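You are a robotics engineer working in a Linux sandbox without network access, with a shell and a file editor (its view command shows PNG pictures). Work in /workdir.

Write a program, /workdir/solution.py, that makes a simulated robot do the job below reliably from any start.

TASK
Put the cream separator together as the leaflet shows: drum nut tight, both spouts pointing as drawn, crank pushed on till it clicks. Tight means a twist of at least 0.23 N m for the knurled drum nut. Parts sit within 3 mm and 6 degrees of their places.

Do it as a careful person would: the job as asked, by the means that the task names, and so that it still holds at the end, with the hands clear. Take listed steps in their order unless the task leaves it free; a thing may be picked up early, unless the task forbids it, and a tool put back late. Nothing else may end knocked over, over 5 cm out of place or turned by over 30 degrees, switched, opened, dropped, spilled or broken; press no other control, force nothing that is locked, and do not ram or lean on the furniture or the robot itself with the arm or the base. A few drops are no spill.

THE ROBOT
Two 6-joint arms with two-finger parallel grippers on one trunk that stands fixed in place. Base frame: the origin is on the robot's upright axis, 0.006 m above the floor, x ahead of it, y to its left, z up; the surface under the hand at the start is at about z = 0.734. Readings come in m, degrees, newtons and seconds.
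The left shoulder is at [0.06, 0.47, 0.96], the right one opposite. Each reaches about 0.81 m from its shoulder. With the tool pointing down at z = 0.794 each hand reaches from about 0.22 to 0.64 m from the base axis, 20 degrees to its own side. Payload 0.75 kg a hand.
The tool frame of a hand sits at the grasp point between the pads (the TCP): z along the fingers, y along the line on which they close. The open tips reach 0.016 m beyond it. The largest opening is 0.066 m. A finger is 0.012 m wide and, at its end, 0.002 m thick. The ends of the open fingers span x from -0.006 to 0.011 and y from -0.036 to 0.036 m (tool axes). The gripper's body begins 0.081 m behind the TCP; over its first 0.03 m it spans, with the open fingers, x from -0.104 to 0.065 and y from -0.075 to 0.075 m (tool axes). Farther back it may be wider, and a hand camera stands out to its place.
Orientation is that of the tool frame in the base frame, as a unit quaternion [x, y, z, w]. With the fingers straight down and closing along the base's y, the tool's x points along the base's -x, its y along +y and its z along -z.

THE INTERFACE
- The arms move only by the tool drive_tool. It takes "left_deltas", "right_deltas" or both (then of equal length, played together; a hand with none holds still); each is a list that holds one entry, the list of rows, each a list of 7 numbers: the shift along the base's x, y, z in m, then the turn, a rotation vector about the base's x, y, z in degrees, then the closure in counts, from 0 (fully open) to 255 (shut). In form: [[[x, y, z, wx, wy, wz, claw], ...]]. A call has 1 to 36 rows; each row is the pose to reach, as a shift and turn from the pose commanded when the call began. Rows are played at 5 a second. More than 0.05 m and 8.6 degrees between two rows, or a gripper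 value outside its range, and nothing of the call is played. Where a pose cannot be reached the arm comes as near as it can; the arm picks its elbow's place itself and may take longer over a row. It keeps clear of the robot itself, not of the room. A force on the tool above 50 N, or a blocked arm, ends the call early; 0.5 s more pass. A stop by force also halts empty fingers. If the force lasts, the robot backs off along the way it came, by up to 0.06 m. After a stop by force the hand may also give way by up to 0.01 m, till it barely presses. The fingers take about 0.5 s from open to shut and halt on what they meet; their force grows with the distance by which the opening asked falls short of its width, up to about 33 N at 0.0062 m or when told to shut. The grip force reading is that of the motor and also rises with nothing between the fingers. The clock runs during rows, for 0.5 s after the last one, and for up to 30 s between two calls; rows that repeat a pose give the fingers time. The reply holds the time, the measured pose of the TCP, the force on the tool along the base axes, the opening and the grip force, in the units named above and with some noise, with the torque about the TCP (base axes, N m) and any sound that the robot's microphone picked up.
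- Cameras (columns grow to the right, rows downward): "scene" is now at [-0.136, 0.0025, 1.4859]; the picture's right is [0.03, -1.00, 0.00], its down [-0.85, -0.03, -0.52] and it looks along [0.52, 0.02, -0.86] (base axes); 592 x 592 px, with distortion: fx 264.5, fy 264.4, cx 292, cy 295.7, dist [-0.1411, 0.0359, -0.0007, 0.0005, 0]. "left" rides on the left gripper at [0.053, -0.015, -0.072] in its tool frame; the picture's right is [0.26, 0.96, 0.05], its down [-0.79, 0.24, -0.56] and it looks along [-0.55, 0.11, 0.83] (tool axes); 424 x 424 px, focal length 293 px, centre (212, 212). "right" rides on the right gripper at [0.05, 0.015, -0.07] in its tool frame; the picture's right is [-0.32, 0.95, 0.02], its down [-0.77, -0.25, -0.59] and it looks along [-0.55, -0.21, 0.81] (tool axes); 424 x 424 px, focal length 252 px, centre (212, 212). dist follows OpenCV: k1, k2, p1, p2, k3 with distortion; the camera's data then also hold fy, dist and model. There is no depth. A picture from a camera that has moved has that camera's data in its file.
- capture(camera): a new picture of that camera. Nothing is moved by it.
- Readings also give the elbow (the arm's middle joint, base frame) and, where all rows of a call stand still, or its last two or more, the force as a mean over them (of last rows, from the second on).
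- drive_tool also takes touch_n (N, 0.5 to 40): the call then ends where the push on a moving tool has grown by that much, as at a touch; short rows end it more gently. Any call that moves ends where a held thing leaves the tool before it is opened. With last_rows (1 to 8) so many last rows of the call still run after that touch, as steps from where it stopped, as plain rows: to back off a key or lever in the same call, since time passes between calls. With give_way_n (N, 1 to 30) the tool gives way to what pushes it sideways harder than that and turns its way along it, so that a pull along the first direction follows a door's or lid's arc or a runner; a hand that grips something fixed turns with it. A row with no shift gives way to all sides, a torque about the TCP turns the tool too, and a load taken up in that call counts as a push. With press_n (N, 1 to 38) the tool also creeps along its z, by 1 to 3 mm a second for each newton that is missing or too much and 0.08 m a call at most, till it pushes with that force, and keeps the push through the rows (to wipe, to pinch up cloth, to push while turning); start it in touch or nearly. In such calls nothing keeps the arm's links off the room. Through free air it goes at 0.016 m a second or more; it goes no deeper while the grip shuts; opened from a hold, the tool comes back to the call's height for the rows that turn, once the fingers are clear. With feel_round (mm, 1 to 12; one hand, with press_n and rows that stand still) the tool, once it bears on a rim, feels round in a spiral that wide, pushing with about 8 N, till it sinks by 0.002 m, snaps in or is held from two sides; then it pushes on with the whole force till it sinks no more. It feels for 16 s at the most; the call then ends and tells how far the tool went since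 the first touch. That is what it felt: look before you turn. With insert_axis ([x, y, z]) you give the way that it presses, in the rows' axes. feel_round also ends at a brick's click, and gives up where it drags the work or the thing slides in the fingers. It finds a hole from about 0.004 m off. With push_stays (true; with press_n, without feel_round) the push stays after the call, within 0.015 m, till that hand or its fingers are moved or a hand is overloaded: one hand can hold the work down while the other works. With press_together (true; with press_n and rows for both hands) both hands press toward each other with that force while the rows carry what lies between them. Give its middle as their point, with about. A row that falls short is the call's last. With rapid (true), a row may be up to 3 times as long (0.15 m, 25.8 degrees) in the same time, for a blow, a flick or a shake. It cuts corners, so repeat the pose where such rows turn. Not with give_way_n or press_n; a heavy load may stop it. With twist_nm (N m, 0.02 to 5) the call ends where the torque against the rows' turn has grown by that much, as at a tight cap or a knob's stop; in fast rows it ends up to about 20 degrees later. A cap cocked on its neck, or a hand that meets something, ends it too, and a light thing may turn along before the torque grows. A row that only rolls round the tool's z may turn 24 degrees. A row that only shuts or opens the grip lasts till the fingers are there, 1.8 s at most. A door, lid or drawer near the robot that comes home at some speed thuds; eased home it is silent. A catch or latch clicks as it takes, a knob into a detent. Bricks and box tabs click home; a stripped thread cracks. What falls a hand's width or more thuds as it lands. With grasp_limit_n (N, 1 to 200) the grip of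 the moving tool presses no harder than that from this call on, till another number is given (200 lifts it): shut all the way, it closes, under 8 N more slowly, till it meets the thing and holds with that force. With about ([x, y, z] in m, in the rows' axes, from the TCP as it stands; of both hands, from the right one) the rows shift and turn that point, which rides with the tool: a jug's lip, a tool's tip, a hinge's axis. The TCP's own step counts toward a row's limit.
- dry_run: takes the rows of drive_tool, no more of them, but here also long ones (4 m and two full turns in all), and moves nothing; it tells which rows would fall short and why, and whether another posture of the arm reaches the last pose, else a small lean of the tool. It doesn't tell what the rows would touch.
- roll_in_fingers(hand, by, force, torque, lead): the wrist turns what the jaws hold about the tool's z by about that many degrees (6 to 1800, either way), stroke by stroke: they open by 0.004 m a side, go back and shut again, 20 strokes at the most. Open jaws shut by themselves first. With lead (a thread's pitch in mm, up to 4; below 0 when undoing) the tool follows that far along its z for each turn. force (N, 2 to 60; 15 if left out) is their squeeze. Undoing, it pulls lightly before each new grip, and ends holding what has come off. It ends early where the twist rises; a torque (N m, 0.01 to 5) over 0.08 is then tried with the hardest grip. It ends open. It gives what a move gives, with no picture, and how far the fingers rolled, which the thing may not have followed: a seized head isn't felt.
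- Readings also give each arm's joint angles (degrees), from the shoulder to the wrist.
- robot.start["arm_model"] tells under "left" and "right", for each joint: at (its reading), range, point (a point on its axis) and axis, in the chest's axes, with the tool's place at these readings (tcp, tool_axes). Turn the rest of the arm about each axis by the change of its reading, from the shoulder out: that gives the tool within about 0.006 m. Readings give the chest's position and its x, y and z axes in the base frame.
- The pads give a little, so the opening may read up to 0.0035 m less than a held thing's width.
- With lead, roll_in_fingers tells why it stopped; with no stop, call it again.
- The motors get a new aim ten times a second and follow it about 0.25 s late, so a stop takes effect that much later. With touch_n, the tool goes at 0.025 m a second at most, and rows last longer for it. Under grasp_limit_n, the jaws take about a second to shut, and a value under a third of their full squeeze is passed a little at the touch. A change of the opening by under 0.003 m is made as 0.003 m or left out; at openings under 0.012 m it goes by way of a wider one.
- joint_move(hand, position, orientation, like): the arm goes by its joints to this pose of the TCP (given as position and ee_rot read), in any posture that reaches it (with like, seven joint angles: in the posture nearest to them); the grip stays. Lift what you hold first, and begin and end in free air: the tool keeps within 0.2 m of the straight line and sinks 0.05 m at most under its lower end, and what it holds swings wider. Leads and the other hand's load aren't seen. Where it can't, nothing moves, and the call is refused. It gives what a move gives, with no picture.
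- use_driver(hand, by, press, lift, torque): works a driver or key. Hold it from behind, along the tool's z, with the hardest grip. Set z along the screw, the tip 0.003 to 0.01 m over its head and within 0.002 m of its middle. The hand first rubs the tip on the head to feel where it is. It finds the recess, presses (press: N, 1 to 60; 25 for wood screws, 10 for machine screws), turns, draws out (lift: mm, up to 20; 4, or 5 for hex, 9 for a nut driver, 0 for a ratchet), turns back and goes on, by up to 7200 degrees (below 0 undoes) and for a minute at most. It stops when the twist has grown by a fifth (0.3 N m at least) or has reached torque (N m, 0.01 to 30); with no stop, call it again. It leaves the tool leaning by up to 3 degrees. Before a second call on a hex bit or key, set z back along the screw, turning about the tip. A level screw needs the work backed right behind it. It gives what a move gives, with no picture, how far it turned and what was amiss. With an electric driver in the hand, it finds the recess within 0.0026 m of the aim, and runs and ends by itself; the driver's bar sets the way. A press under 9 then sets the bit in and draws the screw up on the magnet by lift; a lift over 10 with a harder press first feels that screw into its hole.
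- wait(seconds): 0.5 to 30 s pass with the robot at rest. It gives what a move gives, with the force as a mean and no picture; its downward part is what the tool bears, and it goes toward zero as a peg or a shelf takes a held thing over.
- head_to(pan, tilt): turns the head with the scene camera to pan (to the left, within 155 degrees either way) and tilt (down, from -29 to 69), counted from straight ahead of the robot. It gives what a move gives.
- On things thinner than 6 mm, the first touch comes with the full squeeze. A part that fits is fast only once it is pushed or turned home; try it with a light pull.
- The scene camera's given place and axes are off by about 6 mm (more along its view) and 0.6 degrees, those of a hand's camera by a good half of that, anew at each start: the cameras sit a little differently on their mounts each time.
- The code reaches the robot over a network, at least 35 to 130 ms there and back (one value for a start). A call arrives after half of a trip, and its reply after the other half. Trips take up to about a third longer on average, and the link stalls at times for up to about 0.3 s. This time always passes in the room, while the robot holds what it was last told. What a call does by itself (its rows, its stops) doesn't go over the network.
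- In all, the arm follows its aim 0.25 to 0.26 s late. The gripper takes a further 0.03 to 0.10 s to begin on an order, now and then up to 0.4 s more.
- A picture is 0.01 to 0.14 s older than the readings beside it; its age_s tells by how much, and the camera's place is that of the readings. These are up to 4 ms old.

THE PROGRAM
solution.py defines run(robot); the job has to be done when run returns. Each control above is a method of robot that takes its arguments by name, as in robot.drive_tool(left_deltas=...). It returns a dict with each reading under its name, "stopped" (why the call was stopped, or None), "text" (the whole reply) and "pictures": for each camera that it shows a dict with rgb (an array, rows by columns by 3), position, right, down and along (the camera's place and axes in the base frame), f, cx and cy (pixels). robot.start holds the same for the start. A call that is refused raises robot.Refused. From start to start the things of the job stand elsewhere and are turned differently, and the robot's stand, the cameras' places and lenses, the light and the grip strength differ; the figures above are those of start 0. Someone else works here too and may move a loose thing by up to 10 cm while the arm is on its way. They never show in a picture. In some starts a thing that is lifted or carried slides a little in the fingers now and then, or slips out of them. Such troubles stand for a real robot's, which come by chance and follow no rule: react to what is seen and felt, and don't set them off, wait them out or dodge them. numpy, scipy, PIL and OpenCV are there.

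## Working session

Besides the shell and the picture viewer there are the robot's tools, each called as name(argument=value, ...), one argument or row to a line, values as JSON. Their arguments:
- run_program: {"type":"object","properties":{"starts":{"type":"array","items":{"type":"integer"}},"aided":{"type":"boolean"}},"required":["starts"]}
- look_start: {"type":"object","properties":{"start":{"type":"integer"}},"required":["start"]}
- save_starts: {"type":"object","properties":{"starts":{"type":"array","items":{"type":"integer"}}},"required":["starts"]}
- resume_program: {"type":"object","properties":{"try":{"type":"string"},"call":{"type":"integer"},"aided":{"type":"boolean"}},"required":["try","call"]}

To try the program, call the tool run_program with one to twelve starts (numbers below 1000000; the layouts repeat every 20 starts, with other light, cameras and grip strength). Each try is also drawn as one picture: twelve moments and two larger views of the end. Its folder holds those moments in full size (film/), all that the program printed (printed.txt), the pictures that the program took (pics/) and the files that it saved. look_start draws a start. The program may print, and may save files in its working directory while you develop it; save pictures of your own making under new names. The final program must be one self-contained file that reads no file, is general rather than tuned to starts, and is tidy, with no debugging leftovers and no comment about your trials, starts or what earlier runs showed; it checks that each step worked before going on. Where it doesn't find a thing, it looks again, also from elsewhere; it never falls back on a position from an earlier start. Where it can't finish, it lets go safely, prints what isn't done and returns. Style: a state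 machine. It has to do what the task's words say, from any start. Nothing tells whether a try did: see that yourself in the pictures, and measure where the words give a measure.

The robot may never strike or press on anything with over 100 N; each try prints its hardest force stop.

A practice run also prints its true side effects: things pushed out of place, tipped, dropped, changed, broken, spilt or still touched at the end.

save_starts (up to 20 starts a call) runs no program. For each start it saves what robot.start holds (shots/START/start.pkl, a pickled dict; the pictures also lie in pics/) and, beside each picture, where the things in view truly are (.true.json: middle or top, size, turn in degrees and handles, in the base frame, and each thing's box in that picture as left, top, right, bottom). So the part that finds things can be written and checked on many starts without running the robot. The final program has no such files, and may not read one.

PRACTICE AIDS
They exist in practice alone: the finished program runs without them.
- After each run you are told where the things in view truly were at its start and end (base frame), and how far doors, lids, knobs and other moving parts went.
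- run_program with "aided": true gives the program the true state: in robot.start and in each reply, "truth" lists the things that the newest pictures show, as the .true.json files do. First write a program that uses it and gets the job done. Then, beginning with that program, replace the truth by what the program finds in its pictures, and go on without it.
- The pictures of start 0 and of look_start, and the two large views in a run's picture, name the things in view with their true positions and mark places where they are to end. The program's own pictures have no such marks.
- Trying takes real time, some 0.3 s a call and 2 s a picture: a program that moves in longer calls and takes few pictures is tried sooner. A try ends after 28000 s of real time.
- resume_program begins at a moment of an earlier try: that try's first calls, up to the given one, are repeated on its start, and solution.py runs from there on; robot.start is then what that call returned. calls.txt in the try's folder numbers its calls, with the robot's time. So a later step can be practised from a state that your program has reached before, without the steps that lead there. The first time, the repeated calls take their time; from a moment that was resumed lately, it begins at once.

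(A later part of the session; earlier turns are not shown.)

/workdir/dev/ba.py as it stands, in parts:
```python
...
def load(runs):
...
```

```bash
cd /workdir; cat dev/ba.py; cat x_survey.py; cat show.py crop.py mo.py
```

```text
# offline shape bundle adjustment (development tool)
import sys,pickle,json
sys.path.insert(0,'/workdir/src')
from a_head import *
import scipy.sparse as sp, scipy.sparse.linalg as spl
class Lathe:
    def __init__(s,prof,origin=(0,0,0),axis=Z,soft=(),fix=()):
        s.th=np.r_[np.array(prof,float).ravel(),origin]*MM; s.th0=s.th.copy()
        s.F=between(Z,axis); s.soft=soft; s.fix=fix
    @property
    def v(s): return s.th[:-3].reshape(-1,2)
    @property
    def o(s): return s.th[-3:]
    def outline(s,eye,step):
        e=(eye-s.o)@s.F; rho=np.hypot(e[0],e[1]); ph0=np.arctan2(e[1],e[0])
        v=s.v; d=np.diff(v,axis=0); n=unit(np.c_[d[:,1],-d[:,0]]); m=len(d)
        I=[];Tt=[];PH=[];K=[]
        closed=np.allclose(s.th0[:2],s.th0[-5:-3])
        def facing(j,ph): return n[j,0]*(rho*np.cos(ph-ph0)-v[j,0])+n[j,1]*(e[2]-v[j,1])>0
        for i in range(m+(0 if closed else 1)):
            if v[i,0]<1e-3: continue
            k=int(np.clip(2*np.pi*v[i,0]/step,12,150)); ph=np.arange(k)*2*np.pi/k
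            a=facing((i-1)%m if closed else max(i-1,0),ph); b=facing(min(i,m-1),ph)
            ok=(a!=b) if i in s.soft else (a|b)
            I+=[i]*ok.sum();Tt+=[0]*ok.sum();PH+=list(ph[ok]);K+=[0]*ok.sum()
        for j in range(m):
            if abs(n[j,0])<1e-3: continue
            c=(n[j,0]*v[j,0]+n[j,1]*(v[j,1]-e[2]))/(n[j,0]*rho)
            if abs(c)>=1: continue
            k=int(np.linalg.norm(d[j])/step+.5)
            for sg in(1,-1):
                I+=[j]*k;Tt+=list((np.arange(k)+.5)/max(k,1));PH+=[ph0+sg*np.arccos(c)]*k;K+=[1]*k
        I=np.array(I,int);t=np.array(Tt,float);ph=np.array(PH);K=np.array(K)
        J=np.minimum(I+1,m); rad=np.c_[np.cos(ph),np.sin(ph),0*ph]@s.F.T; ax=s.F[:,2]
        B=np.zeros((len(I),3,len(s.th)));ar=np.arange(len(I))
        B[ar,:,2*I]+=rad*(1-t)[:,None];B[ar,:,2*J]+=rad*t[:,None];B[ar,:,2*I+1]+=ax*(1-t)[:,None];B[ar,:,2*J+1]+=ax*t[:,None];B[:,:,-3:]=np.eye(3)
        dd=d[np.minimum(I,m-1)]
        T=np.where(K[:,None]==1,unit(rad*dd[:,:1]+ax*dd[:,1:]),np.cross(ax,rad))
        return B@s.th,T,B
    def blocks(s,P,eye,gap=0.0012):
        e=(eye-s.o)@s.F; p=(P-s.o)@s.F; u=unit(e-p); L=np.linalg.norm(e-p,axis=1)[:,None]
        v=s.v; d=np.diff(v,axis=0); r0,z0=v[:-1].T; dr,dz=d.T; dz=np.where(abs(dz)<1e-5,1e-5,dz)
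        k=dr/dz; a0=r0+k*(p[:,2:]-z0); a1=k*u[:,2:]
        A=(u[:,:2]**2).sum(1)[:,None]-a1**2; Bq=(u[:,:2]*p[:,:2]).sum(1)[:,None]-a0*a1; C=(p[:,:2]**2).sum(1)[:,None]-a0**2
        D=Bq*Bq-A*C; sq=np.sqrt(np.maximum(D,0)); hit=np.zeros(len(p),bool)
        for sg in(1,-1):
            t=(-Bq+sg*sq)/np.where(abs(A)<1e-14,1e-14,A); w=(p[:,2:]+t*u[:,2:]-z0)/dz
            hit|=((D>0)&(t>gap)&(t<L)&(w>=0)&(w<=1)).any(1)
        return hit
    def show(s): return str([tuple(map(float,np.round(x,1))) for x in s.v/MM])+' o='+str(np.round(s.o/MM,1))
class Box:
    def __init__(s,lo,hi,fix=()): s.th=np.r_[lo,hi]*MM*1.; s.th0=s.th.copy(); s.fix=fix
    def outline(s,eye,step):
        b=s.th.reshape(2,3);Bs=[];T=[]
        for a in range(3):
            i,j=(a+1)%3,(a+2)%3
            for u in(0,1):
                for w in(0,1):
                    if not((eye[i]-b[u,i])*(u-.5)>0 or (eye[j]-b[w,j])*(w-.5)>0): continue
                    k=int((b[1,a]-b[0,a])/step+.5)
                    for t in (np.arange(k)+.5)/max(k,1):
                        B=np.zeros((3,6));B[a,a]=1-t;B[a,3+a]=t;B[i,3*u+i]=1;B[j,3*w+j]=1;Bs.append(B);T.append(np.eye(3)[a])
        B=np.array(Bs).reshape(-1,3,6);return B@s.th,np.array(T).reshape(-1,3),B
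    def blocks(s,P,eye,gap=0.0012):
        u=unit(eye-P)+1e-12;t=(s.th.reshape(2,1,3)-P)/u;t0=t.min(0).max(1);t1=t.max(0).min(1)
        return (t1>t0+1e-5)&(t1>gap)&(t0<np.linalg.norm(eye-P,axis=1))
    def show(s): return 'box '+str(np.round(s.th/MM,1))
class Obj:
    def __init__(s,name,p,yaw=0,known=False): s.name=name;s.p=np.array(p,float);s.p0=s.p.copy();s.R=turn(Z,yaw);s.known=known
class Cam:
    def __init__(s,e):
        p=e['pic'];s.e=e;s.rgb=p['rgb'];s.f=p['f'];s.c=np.array([p['cx'],p['cy']])-.5
        s.p=np.array(p['position']);s.R=Rotation.from_matrix(np.array([p['right'],p['down'],p['along']]).T).as_matrix();s.p0=s.p.copy();s.R0=s.R.copy()
        s.im=cv2.GaussianBlur(np.sqrt(s.rgb.astype(np.float32)/255+.02),(0,0),.6)
    def proj(s,P):
        c=(P-s.p)@s.R;return c[:,:2]/np.maximum(c[:,2:],1e-3)*s.f+s.c,c
def samples(cam,objs,SH,S,px=4):
    out=[]
    for oi,o in enumerate(objs):
        uv,c=cam.proj(o.p[None]+[0,0,.04])
        dist=np.linalg.norm(c)
        if c[0,2]<-.1 or dist>.6: continue
        eye=(cam.p-o.p)@o.R/S
        for pi,pc in enumerate(SH[o.name]):
            P,T,B=pc.outline(eye,dist*px/cam.f)
            if not len(P): continue
            W=P@o.R.T*S+o.p; uv,c=cam.proj(W)
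            ok=(c[:,2]>.02)&(uv>4).all(1)&(uv<419).all(1)
            q=np.clip(np.round(uv).astype(int),0,423); ok&=~cam.mask[q[:,1],q[:,0]]
            if not ok.any(): continue
            for o2 in objs:
                if angle(o2.p-cam.p,o.p-cam.p)>60 and o2 is not o: continue
                for p2 in SH[o2.name]:
                    if ok.any(): ok[ok]=~p2.blocks((W[ok]-o2.p)@o2.R/S,(cam.p-o2.p)@o2.R/S)
            if not ok.any(): continue
            t=unit(cam.proj(W[ok]+1e-4*T[ok]@o.R.T)[0]-uv[ok])
            out.append(dict(o=oi,pc=pi,W=W[ok],uv=uv[ok],n=t[:,::-1]*[1,-1],B=B[ok],c=c[ok]))
    return out
def edges(cam,uv,n,reach):
    k=np.arange(-2*reach-2,2*reach+3)*.5;t=n[:,::-1]*[1,-1];acc=0
    for a in(-1.5,0,1.5):
        q=(uv[:,None]+k[None,:,None]*n[:,None]+a*t[:,None]).astype(np.float32)
        acc=acc+cv2.remap(cam.im,q[...,0],q[...,1],cv2.INTER_CUBIC,borderMode=cv2.BORDER_REPLICATE)/3
    g=np.linalg.norm(acc[:,2:]-acc[:,:-2],axis=2);k=k[2:-2];l,m,r=g[:,:-2],g[:,1:-1],g[:,2:]
    sc=np.where((m>=l)&(m>r),m/(m+.03),0)*np.exp(-.5*(k/(.6*reach))**2)
    j=sc.argmax(1);a=np.arange(len(j));l,m,r=l[a,j],m[a,j],r[a,j]
    return k[j]+.25*(l-r)/np.minimum(l-2*m+r,-1e-9),np.where(sc[a,j]>0,np.clip((m-.008)/.03,0,1),0)
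def draw(cam,sm,sc=2):
    im=cv2.resize((255*(cam.rgb[...,::-1]/255.)**.8).astype(np.uint8),None,fx=sc,fy=sc,interpolation=cv2.INTER_CUBIC)
    for s in sm:
        for u in s['uv']: cv2.circle(im,tuple(np.round(((u+.5)*sc-.5)*16).astype(int)),14,(0,255,0),-1,cv2.LINE_AA,4)
    return im[::-1,::-1].copy()
def camjac(cam,s):
    c=s['c'];n=s['n']
    g=np.c_[n,-(n*c[:,:2]).sum(1)/c[:,2]]*(cam.f/c[:,2:])@cam.R.T   # d(normal px)/dW
    return g,np.c_[-g,-np.cross(s['W']-cam.p,g)]
def fitcam(cam,objs,SH,S,reaches=(8,6,4,3,3,2)):
    for reach in reaches:
        sm=samples(cam,objs,SH,S)
        if not sm: return 0
        A={k:np.concatenate([s[k] for s in sm]) for k in('W','uv','n','c')}
        d,w=edges(cam,A['uv'],A['n'],reach);J=camjac(cam,A)[1];x=np.zeros(6)
        pr=np.r_[[1/.003]*3,[1/.03]*3]**2;x0=np.r_[cam.p0-cam.p,rotvec(cam.R0@cam.R.T)]
        for it in range(5):
            ww=w/(1+((d-J@x)/(.25*reach))**2)**2;x=np.linalg.solve(J.T@(J*ww[:,None])+np.diag(pr)*.1,J.T@(ww*d)+pr*x0*.1)
        cam.p=cam.p+x[:3];cam.R=spin(x[3:])@cam.R
    return (w*(abs(d-J@x)<1)).mean()
def load(runs):
    cams=[]
    for r in runs: cams+=[Cam(e) for e in pickle.load(open(r+'/log.pkl','rb')) if e['kind']=='pic' and e['side']!='scene']
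    for side in('left','right'):
        cs=[c for c in cams if c.e['side']==side]
        if not cs: continue
        m=np.percentile(np.array([c.rgb.max(2) for c in cs]),80,axis=0)<70
        m=cv2.dilate(m.astype(np.uint8),np.ones((7,7)))>0
        for c in cs: c.mask=m
    return cams
def mont(ims,cols,out='/workdir/tmp/a.png'):
    ims=list(ims)
    while len(ims)%cols: ims.append(np.zeros_like(ims[0]))
    cv2.imwrite(out,np.vstack([np.hstack(ims[i:i+cols]) for i in range(0,len(ims),cols)]))
def orimaps(cam,spread=2.0):
    im=cv2.GaussianBlur(cam.im,(0,0),.6)
    gx=cv2.Sobel(im,cv2.CV_32F,1,0)/8;gy=cv2.Sobel(im,cv2.CV_32F,0,1)/8
    a=(gx*gx-gy*gy).sum(2);b=2*(gx*gy).sum(2);m=np.hypot(a,b)
    k=1/(m+.015**2)
    return cv2.GaussianBlur(np.dstack([a*k,b*k]),(0,0),spread)
def coarse(cam,objs,SH,S,rng=4.5):
    sm=samples(cam,objs,SH,S,px=8)
    if not sm: return 0
    A={k:np.concatenate([s[k] for s in sm]) for k in('W','uv','n','c')};M=orimaps(cam);n=A['n'];e=np.c_[n[:,0]**2-n[:,1]**2,2*n[:,0]*n[:,1]]
    g=np.arange(-rng,rng+.1,.5);V=np.radians(np.array([(a,b,c) for a in g for b in g for c in np.arange(-rng+.5,rng,1)]))
    c=np.einsum('kij,ni->knj',Rotation.from_rotvec(V).as_matrix(),A['c']);q=(c[...,:2]/c[...,2:]*cam.f+cam.c).astype(np.float32)
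    sc=(cv2.remap(M,q[...,0],q[...,1],cv2.INTER_LINEAR)*e).sum(2).mean(1)
    cam.R=cam.R@spin(V[sc.argmax()]);return sc.max()
def bundle(cams,objs,SH,S,reaches,shape_sigma=.004):
    off={};n=0
    for nm,ps in SH.items():
        for i,p in enumerate(ps): off[nm,i]=n;n+=len(p.th)
    ns=n;n+=6*len(objs);no=n;n+=6*len(cams)
    for reach in reaches:
        rows=[];D=[];Wt=[];CI=[]
        for ci,c in enumerate(cams):
            for s in samples(c,objs,SH,S):
                o=objs[s['o']];d,w=edges(c,s['uv'],s['n'],reach);g,Jc=camjac(c,s)
                Js=np.einsum('ni,nik->nk',g@o.R*S,s['B']);Jo=np.c_[g,np.cross(s['W']-o.p,g)]
                cols=np.r_[off[o.name,s['pc']]+np.arange(Js.shape[1]),ns+6*s['o']+np.arange(6),no+6*ci+np.arange(6)];V=np.c_[Js,Jo,Jc]
                rows.append(sp.csr_matrix((V.ravel(),np.tile(cols,len(d)),np.arange(len(d)+1)*len(cols)),shape=(len(d),n)));D.append(d);Wt.append(w);CI.append(np.full(len(d),ci))
        J=sp.vstack(rows).tocsr();J.eliminate_zeros();D=np.concatenate(D);Wt=np.concatenate(Wt);CI=np.concatenate(CI)
        pr=np.zeros(n);x0=np.zeros(n);H0=np.zeros((n,n));b0=np.zeros(n)
        for (nm,i),k in off.items():
            p=SH[nm][i];m=len(p.th);pr[k:k+m]=1/shape_sigma;x0[k:k+m]=p.th0-p.th
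            if isinstance(p,Lathe):
                pr[k+m-3:k+m]=np.where(p.th0[-3:]==0,1e6,1/.004);v=p.th0[:-3].reshape(-1,2)
                pairs=[(j,j+1) for j in range(len(v)-1)]+[(0,len(v)-1)]*np.allclose(v[0],v[-1])
                for j in range(len(v)):
                    for a in(0,1):
                        if v[j,a]==0: pr[k+2*j+a]=1e6
                for j,j2 in pairs:
                    for a in(0,1):
                        if v[j,a]==v[j2,a]:
                            e=np.zeros(n);e[k+2*j+a]=1;e[k+2*j2+a]=-1;ii=np.nonzero(e)[0];H0[np.ix_(ii,ii)]+=1e12*np.outer(e[ii],e[ii]);b0-=1e12*e*(p.v[j,a]-p.v[j2,a])
            else: pr[k:k+m]=np.where(p.th0==0,1e6,pr[k:k+m])
            for f in p.fix: pr[k+np.nonzero(np.isclose(p.th0,f*MM))[0]]=1e6
        for i,o in enumerate(objs):
            k=ns+6*i;pr[k:k+6]=[1/.0001,1/.0001,1e6,1e5,1e5,10] if o.known else [100,100,1e6,1e5,1e5,10];x0[k:k+3]=o.p0-o.p
            if o.name in('disc','ring'): pr[k+2]=1/.0001
            if o.name in('crank','plug'): pr[k+3:k+5]=10
            if o.name=='crank': pr[k+2]=100
        for i,c in enumerate(cams):
            k=no+6*i;pr[k:k+6]=[1/.004]*3+[1/.03]*3;x0[k:k+6]=np.r_[c.p1-c.p,rotvec(c.R1@c.R.T)]
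        x=np.zeros(n)
        for it in range(4):
            ww=Wt/(1+((D-J@x)/(.25*reach))**2)**2
            x=np.linalg.solve((J.T@J.multiply(ww[:,None])).toarray()+np.diag(pr**2)+H0,J.T@(ww*D)+pr**2*x0+b0)
        for (nm,i),k in off.items(): p=SH[nm][i];p.th=p.th+x[k:k+len(p.th)]
        for i,o in enumerate(objs): k=ns+6*i;o.p=o.p+x[k:k+3];o.R=spin(x[k+3:k+6])@o.R
        r=D-J@x
        for i,c in enumerate(cams): k=no+6*i;c.p=c.p+x[k:k+3];c.R=spin(x[k+3:k+6])@c.R;c.q=(Wt*(abs(r)<.7))[CI==i].mean()
        print(reach,len(D),(Wt*(abs(r)<.5)).mean(),flush=True)
def main(robot):
    L=Arm(robot,'left'); R=Arm(robot,'right')
    L.snap('start'); R.snap('start')
    for A,sg in((L,1),(R,-1)):
        p=[0.25,0.56*sg,1.15]; A.go(p,A.ori(p,0))
    robot.head_to(pan=0,tilt=48); scene(robot,'mid')
    robot.head_to(pan=22,tilt=48); scene(robot,'l')
    robot.head_to(pan=-22,tilt=48); scene(robot,'r')
    robot.head_to(pan=0,tilt=45)
    for A,sg in((L,1),(R,-1)):
        for p,lean,roll in (([0.3,0.4*sg,1.0],-10,0),([0.3,0.25*sg,1.0],-10,30),([0.33,0.13*sg,1.05],0,0),([0.5,0.25*sg,1.05],0,70*sg),([0.5,0.4*sg,1.0],10,140*sg),([0.5,0.4*sg,1.0],0,0)):
            A.go(p,A.ori(p,lean,roll)); A.snap('cal')
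        if sg>0:
            A.go([0.62,0.33,0.96],rot([0,1,0],-25)@DOWN);A.snap('leaflet')
        p=[0.25,0.56*sg,1.15]; A.go(p,A.ori(p,0))
import sys,pickle,cv2,numpy as np
# show.py run cols scale tag...
LOG=pickle.load(open(f'{sys.argv[1]}/log.pkl','rb'));cols=int(sys.argv[2]);sc=float(sys.argv[3]);tags=sys.argv[4:]
ims=[]
for i,e in enumerate([e for e in LOG if e['kind']=='pic']):
    if e['tag'] in tags or str(i) in tags:
        im=e['pic']['rgb'][::-1,::-1,::-1] if e['side']!='scene' else e['pic']['rgb'][...,::-1]
        im=cv2.resize(im,(int(424*sc),)*2,interpolation=cv2.INTER_CUBIC)
        cv2.putText(im,f"{i} {e['tag']}",(3,14),0,0.5,(0,255,255),1); ims.append(im)
while len(ims)%cols: ims.append(np.zeros_like(ims[0]))
cv2.imwrite('tmp/a.png',np.vstack([np.hstack(ims[i:i+cols]) for i in range(0,len(ims),cols)]))
import sys,pickle,cv2,numpy as np
# crop.py run cols size  idx,x,y,half ...   (x,y in rotated picture coords)
LOG=pickle.load(open(f'{sys.argv[1]}/log.pkl','rb'));cols=int(sys.argv[2]);S=int(sys.argv[3])
P=[e for e in LOG if e['kind']=='pic'];ims=[]
for a in sys.argv[4:]:
    i,x,y,h=map(int,a.split(','));e=P[i]
    im=e['pic']['rgb'][::-1,::-1,::-1] if e['side']!='scene' else e['pic']['rgb'][...,::-1]
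    im=cv2.getRectSubPix(np.ascontiguousarray(im),(2*h,2*h),(x-.5,y-.5))
    im=(255*(im/255.)**0.75).astype(np.uint8)
    im=cv2.resize(im,(S,S),interpolation=cv2.INTER_CUBIC)
    cv2.putText(im,a,(3,14),0,0.5,(0,255,255),1); ims.append(im)
while len(ims)%cols: ims.append(np.zeros_like(ims[0]))
cv2.imwrite('tmp/a.png',np.vstack([np.hstack(ims[i:i+cols]) for i in range(0,len(ims),cols)]))
import sys,cv2,numpy as np,glob,os
# usage: mo.py out cols scale rot files...
out,cols,sc,rot=sys.argv[1],int(sys.argv[2]),float(sys.argv[3]),int(sys.argv[4])
ims=[]
for f in sys.argv[5:]:
    im=cv2.imread(f)
    if rot and 'scene' not in f: im=im[::-1,::-1].copy()
    if ims: im=cv2.resize(im,ims[0].shape[1::-1],interpolation=cv2.INTER_CUBIC)
    else: im=cv2.resize(im,None,fx=sc,fy=sc,interpolation=cv2.INTER_CUBIC if sc>=1 else cv2.INTER_AREA)
    cv2.putText(im,os.path.basename(f)[:-4],(3,14),0,0.5,(0,255,255),1)
    ims.append(im)
while len(ims)%cols: ims.append(np.zeros_like(ims[0]))
cv2.imwrite(out,np.vstack([np.hstack(ims[i:i+cols]) for i in range(0,len(ims),cols)]))
```

View /workdir/start0/pics/000_scene.png

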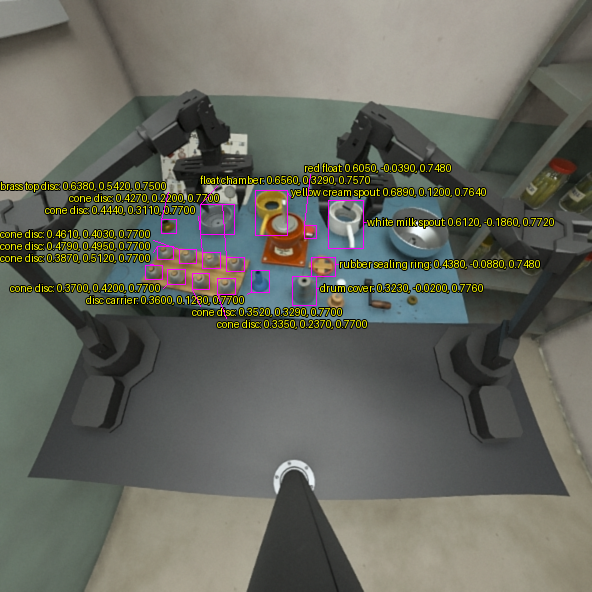

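```bash
cd /workdir; python show.py runs/004_start0 5 0.9 start mid l r cal leaflet; cat dev/e2.py dev/s5.py dev/v.py; cat dev/s4.py dev/s2.py dev/init0.py
```

```text
import pickle,numpy as np
np.set_printoptions(linewidth=200,suppress=True,precision=2)
data=pickle.load(open('err0.pkl','rb'))
def sk(v): return np.array([[0,-v[2],v[1]],[v[2],0,-v[0]],[-v[1],v[0],0]])
k=np.pi/180*1e3
for side in data:
  for model in('o','ob','og','ogb','ogf','ogs','ogl','ogbfsl'):
    Js=[];Ys=[]
    for i,tp,R,q,ax,pt,ew,ep,A,F in data[side]:
        Jq=np.vstack([np.cross(ax,tp-pt).T*k,ax.T]);Z=np.zeros((3,3));I=np.eye(3)
        cols=[Jq[:,:5],np.block([[R,Z],[Z,R]])]
        ms=[(pt[1]+pt[2])/2,(pt[2]+pt[4])/2,(pt[4]+tp)/2];first=[1,2,4]
        G=np.array([sum(np.cross(m-pt[j],[0,0,-9.8])@ax[j] for m,f in zip(ms,first) if f>=j or(j==3 and f==4)) for j in range(6)])
        tau=np.cross(ax,tp-pt)@F[:3]+ax@F[3:]
        if 'g' in model: cols.append((Jq*G)[:,[1,2,4]])
        if 'b' in model: cols.append(np.block([[I,-sk(tp-pt[0])*k],[Z,I]])[:,:5])
        if 'f' in model: cols.append(Jq*tau)
        if 's' in model: cols.append(Jq*(q-[30,20,80,0,60,0])/100)
        if 'l' in model: cols.append(np.vstack([np.array([pt[2]-pt[1],pt[4]-pt[2]]).T/.3,np.zeros((3,2))]))
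        Js.append(np.hstack(cols));Ys.append(np.r_[ep,ew])
    J=np.vstack(Js);Y=np.concatenate(Ys);w0=np.tile([2,2,2,8,8,8.],len(Ys));w=w0.copy()
    for it in range(10):
        x=np.linalg.solve((J*w[:,None]).T@(J*w[:,None])+np.eye(J.shape[1])*.05,(J*w[:,None]).T@(Y*w));r=Y-J@x;w=w0/np.sqrt(1+(r*w0/1.5)**2)
    print(side,model,'med',np.median(abs(r.reshape(-1,6)),0),'max',abs(r.reshape(-1,6)).max(0),'\n    q',x[:5],'eye',x[5:11],'rest',x[11:])
from ba import *
S=1.057;ZT=.7344
cams=load(['/workdir/runs/005_start0','/workdir/runs/004_start0'])
def rd(f):
    SH,objs,cs=pickle.load(open(f,'rb'))
    for c,x in zip(cams,cs): c.p,c.R,c.p1,c.R1=x
    return SH,objs
def wr(f,SH,objs): pickle.dump((SH,objs,[(c.p,c.R,c.p1,c.R1) for c in cams]),open(f,'wb'))
def rep(SH,objs):
    for k,ps in SH.items():
        for p in ps: print(k,p.show().replace('.0,',',').replace('.0)',')').replace(', ',',').replace(' o=[0. 0. 0.]',''))
    for o in objs:
        if not o.known: print(o.name,np.round(o.p,4),np.round(Rotation.from_matrix(o.R).as_euler('ZYX',degrees=True),1))
if __name__=='__main__':
    SH,objs=rd('state.pkl')
    SH['body'][1]=Box([-71,-71,0],[71,71,10]);SH['body'][2]=Lathe([(22,50),(22,62),(5,70),(5,88),(0,88)],(0,0,100),-Y,soft=(0,1))
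    SH['tank']=[Lathe([(0,0),(56,0),(56,6),(62,6.1),(90,45),(100,93),(97,93),(87,46),(58,9),(8.5,9),(8.5,40),(5.5,40),(5.5,1)],soft=(2,3,4,7),fix=(100,93))]
    for k,f in dict(ring=(39,4),disc=(29,),carrier=(29,67),brass=(29,),float=(24,25)).items(): SH[k][0].fix=f
    for c in cams:
        if np.allclose(c.p,c.p1): coarse(c,objs,SH,S,2.);fitcam(c,objs,SH,S,(5,4,3))
    bundle(cams,objs,SH,S,(6,5,4,4,3,3,3,2,2,2))
    wr('state2.pkl',SH,objs);rep(SH,objs);print([(i,round(c.q,2)) for i,c in enumerate(cams) if c.q<.5])
from s5 import *
SH,objs=rd(sys.argv[1]);ims=[];N=int(sys.argv[3])
for a in sys.argv[4:]:
    i,nm,*rest=a.split(',');c=cams[int(i)];h,*off=map(float,rest)
    o=min([o for o in objs if o.name==nm],key=lambda o:np.linalg.norm(o.p-c.p))
    uv,cc=c.proj((o.p+o.R@np.array(([0,0]+off)[-3:])*MM*S)[None]);h=h*MM*c.f/cc[0,2];k=N/2/h
    M=np.array([[-k,0,N/2+k*uv[0,0]],[0,-k,N/2+k*uv[0,1]]])
    im=cv2.warpAffine((255*(c.rgb[...,::-1]/255.)**.7).astype(np.uint8),M,(N,N),flags=cv2.INTER_CUBIC)
    for s in samples(c,objs,SH,S,px=max(2,14/k)):
        for u in s['uv']@M[:,:2].T+M[:,2]: cv2.circle(im,tuple(np.round(u*16).astype(int)),14,(0,255,0),-1,cv2.LINE_AA,4)
    cv2.putText(im,a,(3,14),0,.5,(0,255,255));ims.append(im)
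mont(ims,int(sys.argv[2]))
from s2 import *
SH.update(
cover=[Lathe([(7.5,0),(38,0),(38,42),(19,70),(19,78),(7.5,78),(7.5,0)],soft=(2,3),fix=(38,78))],
chamber=[Lathe([(0,0),(56,0),(56,6),(62,6),(62,42),(58,42),(58,10),(52,10),(52,6.1),(29,6.1),(29,12),(26,12),(26,6.2),(4.5,6.2),(4.5,1)],soft=(2,),fix=(62,42))],
white=[Lathe([(52,0),(56,0),(56,6),(62,6),(62,70),(58,70),(58,50),(40,55),(40,52),(52,48),(52,0)],soft=(0,2,9),fix=(62,70)),Lathe([(8,0),(8,65)],(62,0,52),(1,0,-.1),soft=(0,1)),Lathe([(8,0),(8,25),(0,25)],(126,0,46),(1,0,-1),soft=(0,))],
yellow=[Lathe([(52,0),(56,0),(56,6),(62,6),(62,56),(58,56),(58,25),(29,30),(29,27),(52,22),(52,0)],soft=(0,2,9),fix=(62,56)),Lathe([(8,0),(8,65)],(62,0,38),(1,0,-.1),soft=(0,1)),Lathe([(8,0),(8,25),(0,25)],(126,0,32),(1,0,-1),soft=(0,))],
body=[Lathe([(0,10),(58,10),(46,60),(62,112),(62,124),(58,124),(58,117),(40,117),(40,132),(31,132),(31,136),(30,137),(6,137),(6,227),(0,227)],soft=(3,)),Box([-75,-75,0],[75,75,10]),Lathe([(22,50),(22,62),(5,70),(5,92),(0,92)],(0,0,104),-Y,soft=(0,1))],
nut=[Lathe([(6.5,0),(15,0),(15,12),(6.5,12),(6.5,0)])],
plug=[Lathe([(0,0),(5,0),(5,92),(12,92),(12,107),(10,110),(0,110)])],
stand=[Lathe([(0,0),(26,0),(26,6),(16,6),(16,38),(6.5,38),(6.5,6.1),(0,6.1)])],
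tank=[Lathe([(0,0),(56,0),(56,6),(62,6.1),(92,42),(100,93),(97,93),(89,43),(52,7),(8,7),(8,30),(5.5,30),(5.5,1)],soft=(2,3,4,7))],
crank=[Lathe([(5,10),(5,0),(11,0),(11,24),(0,24)],(0,0,0),-Y),Box([9,-24,-7],[92,-18,7]),Lathe([(0,25),(9,25),(12,36),(12,72),(8,82),(0,82)],(86,0,0),-Y,soft=(2,3))],
peg=[Lathe([(8.5,20),(8.5,45),(7.5,46),(0,46)],soft=(0,))],
board=[Box([-82,-175,0],[82,175,12])],
)
O={o.name:o for o in objs}
O['body'].p[:2]=O['body'].p0[:2]=[.5115,.0458];O['body'].R=turn(Z,-8)
ds=[o for o in objs if o.name=='disc']
objs+=[Obj('peg',np.r_[o.p[:2],ZT],0,True) for o in ds]
objs+=[Obj('board',np.r_[np.mean([o.p[:2] for o in ds],0),ZT],-10.7),Obj('nut',[.3064,-.387,ZT]),Obj('plug',[.292,-.128,ZT+.0063]),Obj('stand',[.292,-.128,ZT]),Obj('tank',[.5555,-.444,ZT]),Obj('crank',[.373,-.229,ZT+.0118],-3)]
objs[-1].R=objs[-1].R@turn(Y,180)
# start every camera from its arm's mean error
for side in('left','right'):
    g=[c for c in cams if c.e['side']==side and c.q>.6 and c.nobj>2]
    tcp=lambda c:np.array(c.e['r'][side+'_position'])
    w=np.mean([rotvec(c.R@c.R0.T) for c in g],0);t=np.mean([c.p+c.R@c.R0.T@(tcp(c)-c.p0)-tcp(c) for c in g],0)
    for c in cams:
        if c.e['side']==side:
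            c.R1=spin(w)@c.R0;c.p1=tcp(c)+t+spin(w)@(c.p0-tcp(c))
            if c not in g: c.p,c.R=c.p1,c.R1
print(tri((74,1619/1.1-1272,1724/1.1-1272),(92,194,398),(78,217,298)))
objs[-2].p[:2]=objs[-2].p0[:2]=tri((74,1619/1.1-1272,1724/1.1-1272),(92,194,398),(78,217,298))[:2]
pickle.dump((SH,objs,[(c.p,c.R,c.p1,c.R1) for c in cams]),open('state.pkl','wb'))
mont([draw(cams[i],samples(cams[i],objs,SH,S),1.2) for i in(83,24,39,41,46,74,91,66,89)],3)
from init0 import *
cams=load(['/workdir/runs/005_start0','/workdir/runs/004_start0'])
for c,(p,R,q,n) in zip(cams,pickle.load(open('cams1.pkl','rb'))): c.p,c.R,c.q,c.nobj=p,R,q,n
def tri(*obs):
    A=np.zeros((3,3));b=np.zeros(3)
    for i,x,y in obs:
        c=cams[i];d=unit(c.R@np.r_[(np.array([423-x,423-y])-c.c)/c.f,1]);M=np.eye(3)-np.outer(d,d);A+=M;b+=M@c.p
    return np.linalg.solve(A,b)
def onz(i,x,y,z):
    c=cams[i];d=c.R@np.r_[(np.array([423-x,423-y])-c.c)/c.f,1];return c.p+d*(z-c.p[2])/d[2]
def vote(idx,xy,rmax,zmax,res=.5,spread=.7,z0=-3):
    r=np.arange(2,rmax,res)*MM*S;z=np.arange(z0,zmax,res)*MM*S+ZT;acc=0
    Rr,Zz=np.meshgrid(r,z)
    for i in idx:
        c=cams[i];M=orimaps(c,spread)
        for ph in np.arange(48)*2*np.pi/48:
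            W=np.c_[xy[0]+Rr.ravel()*np.cos(ph),xy[1]+Rr.ravel()*np.sin(ph),Zz.ravel()];uv=c.proj(W)[0]
            t=unit(c.proj(W+1e-4*np.array([-np.sin(ph),np.cos(ph),0]))[0]-uv);e=-np.c_[t[:,0]**2-t[:,1]**2,2*t[:,0]*t[:,1]]
            q=uv.astype(np.float32).reshape(*Rr.shape,2)
            acc=acc+(cv2.remap(M,q[...,0],q[...,1],cv2.INTER_LINEAR)*e.reshape(*Rr.shape,2)).sum(2)
    return acc/len(idx)/48
if __name__=='__main__':
    print('spindle top',tri((29,1699/1.1-3*424-(-424)+0*0-0,0),(83,167,59)) if 0 else tri((83,167,59),(84,224,71),(91,175,71)))
    print('spindle foot',tri((83,168,138),(84,219,143),(91,179,137)))
    print('nut',onz(39,892/1.1-424,403/1.1,ZT+.014))
    print('plug top',tri((90,190,361),(92,210,75)),'stand',onz(90,198,375,ZT+.003))
    print('tank',tri((92,194,398),(84,230,25)))
    for n,(x,y) in dict(hub_in=(670,243),hub_out=(707,254),arm_end=(634,361),handle_tip=(738,408)).items(): print(n,onz(39,x/1.1-424,y/1.1,ZT+.012))
    print('shaft tip',tri((61,711/1.1-424,1249/1.1-848),(66,297/1.1,1735/1.1-1272)))
    print('corners',[onz(83,x,y,ZT+.01) for x,y in((143,258),(236,215),(111,188))])
from ba import *
S=1.057;ZT=.7344
SH=dict(
ring=[Lathe([(32,0),(39,0),(39,4),(32,4),(32,0)])],
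disc=[Lathe([(11.5,15),(29,0),(29,4),(16.5,18.5),(11.5,18.5),(11.5,15)],soft=(0,2))],
carrier=[Lathe([(8,0),(29,0),(15,17),(10.5,17),(10.5,60),(9,67),(8,67),(8,0)],soft=(4,))],
brass=[Lathe([(11.5,15),(29,0),(29,4),(16.5,18.5),(15,18.5),(15,29.5),(11.5,29.5),(11.5,15)],soft=(0,2))],
cover=[Lathe([(8,0),(38,0),(38,42),(18,70),(18,78),(7.5,78),(8,0)],soft=(2,3))],
chamber=[Lathe([(0,0),(62,0),(62,42),(58.5,42),(58.5,12),(0,12)],soft=(4,))],
white=[Lathe([(0,0),(62,0),(62,70),(58.5,70),(58.5,40),(0,40)],soft=(4,))],
yellow=[Lathe([(0,0),(62,0),(62,56),(58.5,56),(58.5,30),(0,30)],soft=(4,))],
float=[Lathe([(0,0),(24,0),(24,22),(21,25),(0,25)])],
body=[Lathe([(0,10),(55,10),(45,60),(62,115),(62,130),(58,130),(58,122),(40,122),(40,140),(31,140),(31,145),(7,145),(7,232),(0,232)],soft=(3,)),Box([-75,-75,0],[75,75,10])],
)
objs=[]
for t in json.load(open('/workdir/shots/0/pics/000_scene.true.json'))['things']:
    nm={'rubber sealing ring':'ring','disc carrier':'carrier','cone disc':'disc','brass top disc':'brass','drum cover':'cover','white milk spout':'white','yellow cream spout':'yellow','float chamber':'chamber','red float':'float'}[t['name']]
    p=np.array(t['centre']);p[2]=max(t['foot_top_z'][0],ZT);yaw=0
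    if nm in('white','yellow'): yaw=t['yaw']-90;p-=turn(Z,yaw)@X*.043*S
    objs.append(Obj(nm,p,yaw,True))
objs.append(Obj('body',[.527,.043,ZT],-5))
if __name__=='__main__':
    cams=load(['/workdir/runs/005_start0','/workdir/runs/004_start0'])
    mont([draw(cams[i],samples(cams[i],objs,SH,S),1.2) for i in(1,20,29,78,79,83,66,89,90)],3)
```

View /workdir/tmp/a.png

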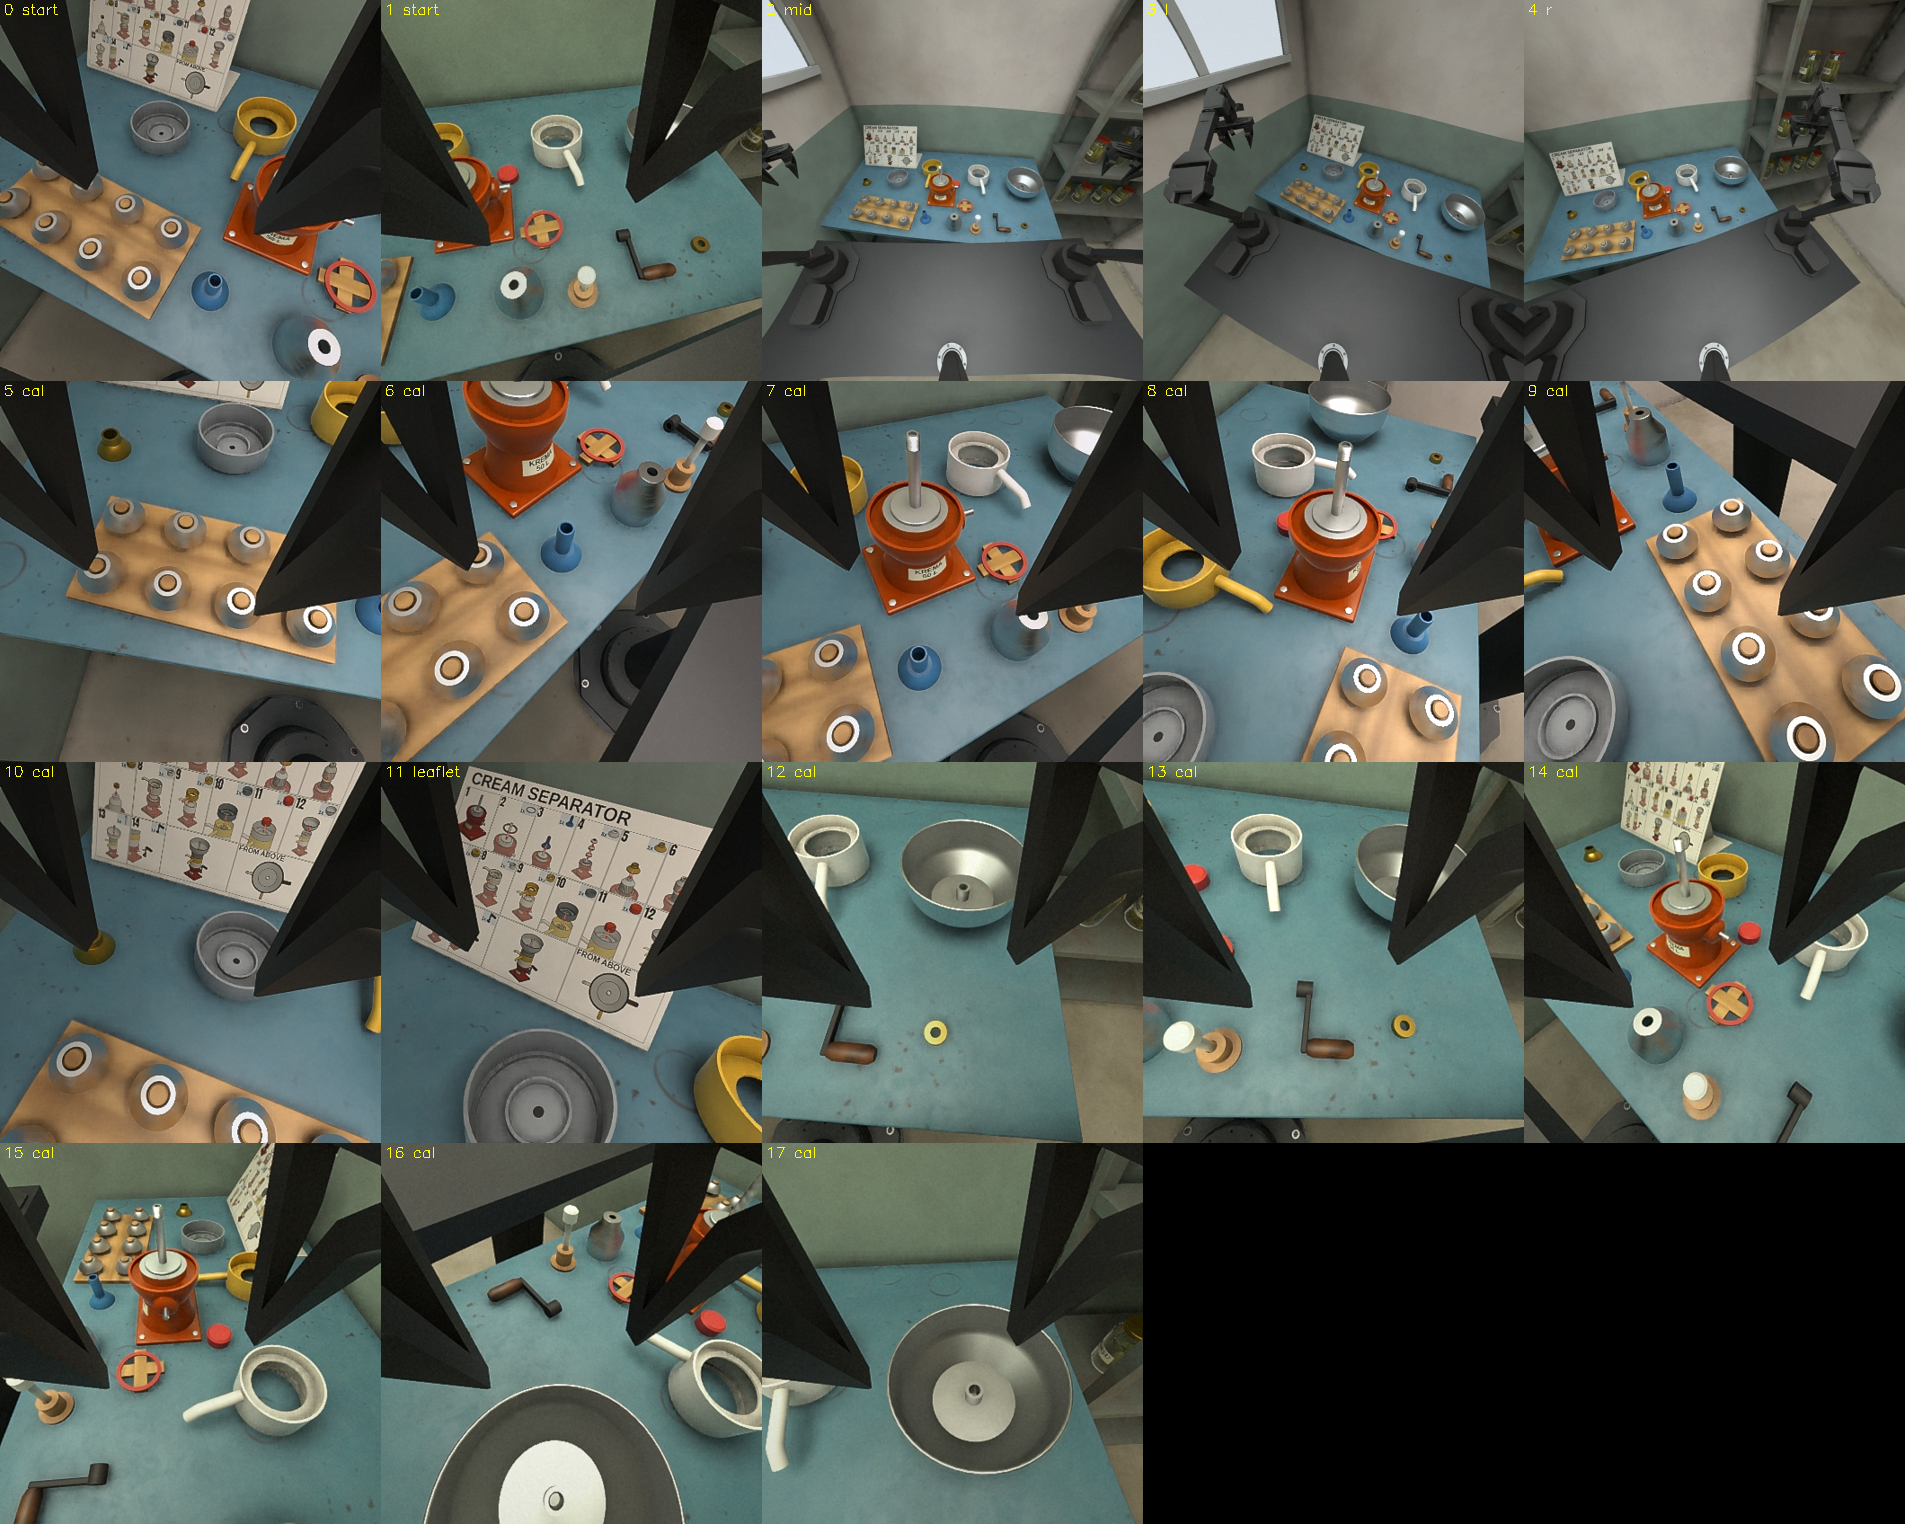

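```bash
cd /workdir; cat > dev/lay.py <<'E'
import json,glob,numpy as np,cv2,pickle
im=np.full((800,1500,3),255,np.uint8)
col={'rubber sealing ring':(0,0,255),'disc carrier':(255,0,0),'cone disc':(200,200,200),'brass top disc':(0,140,160),'drum cover':(80,80,80),'white milk spout':(200,200,0),'yellow cream spout':(0,220,255),'float chamber':(0,160,0),'red float':(255,0,255)}
P=lambda x,y:(int(750-y*1000),int(950-x*1000))
for x in np.arange(.2,.95,.1): cv2.line(im,P(x,.75),P(x,-.75),(230,230,230));cv2.putText(im,'%.1f'%x,P(x,.74),0,.5,(0,0,0))
for y in np.arange(-.7,.75,.1): cv2.line(im,P(.15,y),P(.95,y),(230,230,230));cv2.putText(im,'%.1f'%y,P(.16,y),0,.5,(0,0,0))
for s in range(20):
    seen={}
    for f in glob.glob(f'shots/{s}/pics/*.true.json'):
        for t in json.load(open(f))['things']: seen[t['name'],tuple(t['centre'])]=t
    for (n,c),t in seen.items():
        cv2.circle(im,P(*c[:2]),6,col.get(n,(0,0,0)),-1)
        if n!='cone disc': cv2.putText(im,str(s),P(c[0],c[1]-.006),0,.4,(0,0,0))
    st=pickle.load(open(f'shots/{s}/start.pkl','rb'))
    print(s,sorted(set(n for n,c in seen if n not in col)),np.round(st['left_position'],3),np.round(st['right_position'],3),np.round(st['chest position'],3),[round(t['size'][2]/.067,3) for (n,c),t in seen.items() if n=='disc carrier'],[t['foot_top_z'][0] for (n,c),t in seen.items() if n=='disc carrier'],[round(st['pictures'][k]['f']) for k in('scene','left','right')])
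for sg in(1,-1):
    for r in(.5,.6,.7,.8): cv2.circle(im,P(.06,.47*sg),int(r*1000),(200,160,160))
cv2.imwrite('tmp/a.png',im)
E
python dev/lay.py; python mo.py tmp/b.png 5 0.68 0 $(for i in $(seq 0 19); do echo shots/$i/pics/000_scene.png; done)
```

```text
0 [] [0.313 0.167 1.115] [ 0.274 -0.095  1.114] [ 0.   -0.    0.96] [1.06] [0.734] [264, 293, 252]
1 [] [0.297 0.194 1.124] [ 0.286 -0.052  1.122] [0.   0.   0.96] [1.03] [0.75] [327, 290, 270]
2 [] [0.265 0.118 1.096] [ 0.266 -0.117  1.096] [-0.    0.    0.96] [0.985] [0.733] [337, 253, 250]
3 [] [0.278 0.084 1.114] [ 0.306 -0.18   1.115] [ 0.   -0.    0.96] [1.015] [0.744] [278, 267, 296]
4 [] [0.279 0.081 1.117] [ 0.315 -0.164  1.117] [-0.   -0.    0.96] [0.955] [0.745] [299, 300, 272]
5 [] [0.302 0.186 1.106] [ 0.281 -0.073  1.106] [0.   0.   0.96] [0.94] [0.739] [290, 308, 306]
6 [] [0.347 0.473 1.14 ] [ 0.3   -0.47   1.158] [0.   0.   0.96] [0.97] [0.746] [329, 254, 262]
7 ['milk tank'] [0.316 0.274 1.129] [ 0.288 -0.036  1.104] [-0.   -0.    0.96] [0.955] [0.734] [296, 273, 285]
8 [] [0.284 0.064 1.111] [ 0.299 -0.19   1.134] [0.   0.   0.96] [1.045] [0.735] [267, 284, 261]
9 [] [0.324 0.266 1.104] [ 0.278 -0.084  1.102] [-0.   -0.    0.96] [0.94] [0.734] [266, 288, 292]
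10 [] [0.268 0.232 1.165] [ 0.3   -0.47   1.158] [0.   0.   0.96] [1.03] [0.73] [366, 261, 283]
11 [] [0.304 0.183 1.149] [ 0.282 -0.069  1.111] [-0.    0.    0.96] [0.985] [0.746] [285, 301, 303]
12 [] [0.277 0.088 1.102] [ 0.315 -0.164  1.102] [-0.    0.    0.96] [1.0] [0.736] [419, 262, 252]
13 [] [0.259 0.131 1.153] [ 0.278 -0.082  1.124] [0.   0.   0.96] [1.06] [0.745] [251, 297, 289]
14 [] [0.272 0.228 1.171] [ 0.283 -0.064  1.098] [-0.   -0.    0.96] [0.97] [0.736] [331, 254, 257]
15 [] [0.268 0.112 1.117] [ 0.256 -0.137  1.14 ] [-0.   -0.    0.96] [0.94] [0.748] [276, 270, 297]
16 [] [0.315 0.164 1.111] [ 0.268 -0.111  1.111] [ 0.   -0.    0.96] [1.0] [0.743] [299, 303, 264]
17 [] [0.282 0.072 1.103] [ 0.341 -0.243  1.104] [0.   0.   0.96] [1.0] [0.735] [330, 296, 253]
18 [] [0.304 0.183 1.098] [ 0.283 -0.065  1.098] [-0.   -0.    0.96] [0.925] [0.733] [293, 256, 302]
19 [] [0.343 0.281 1.119] [ 0.3   -0.471  1.157] [-0.   -0.    0.96] [1.0] [0.75] [317, 300, 287]
```

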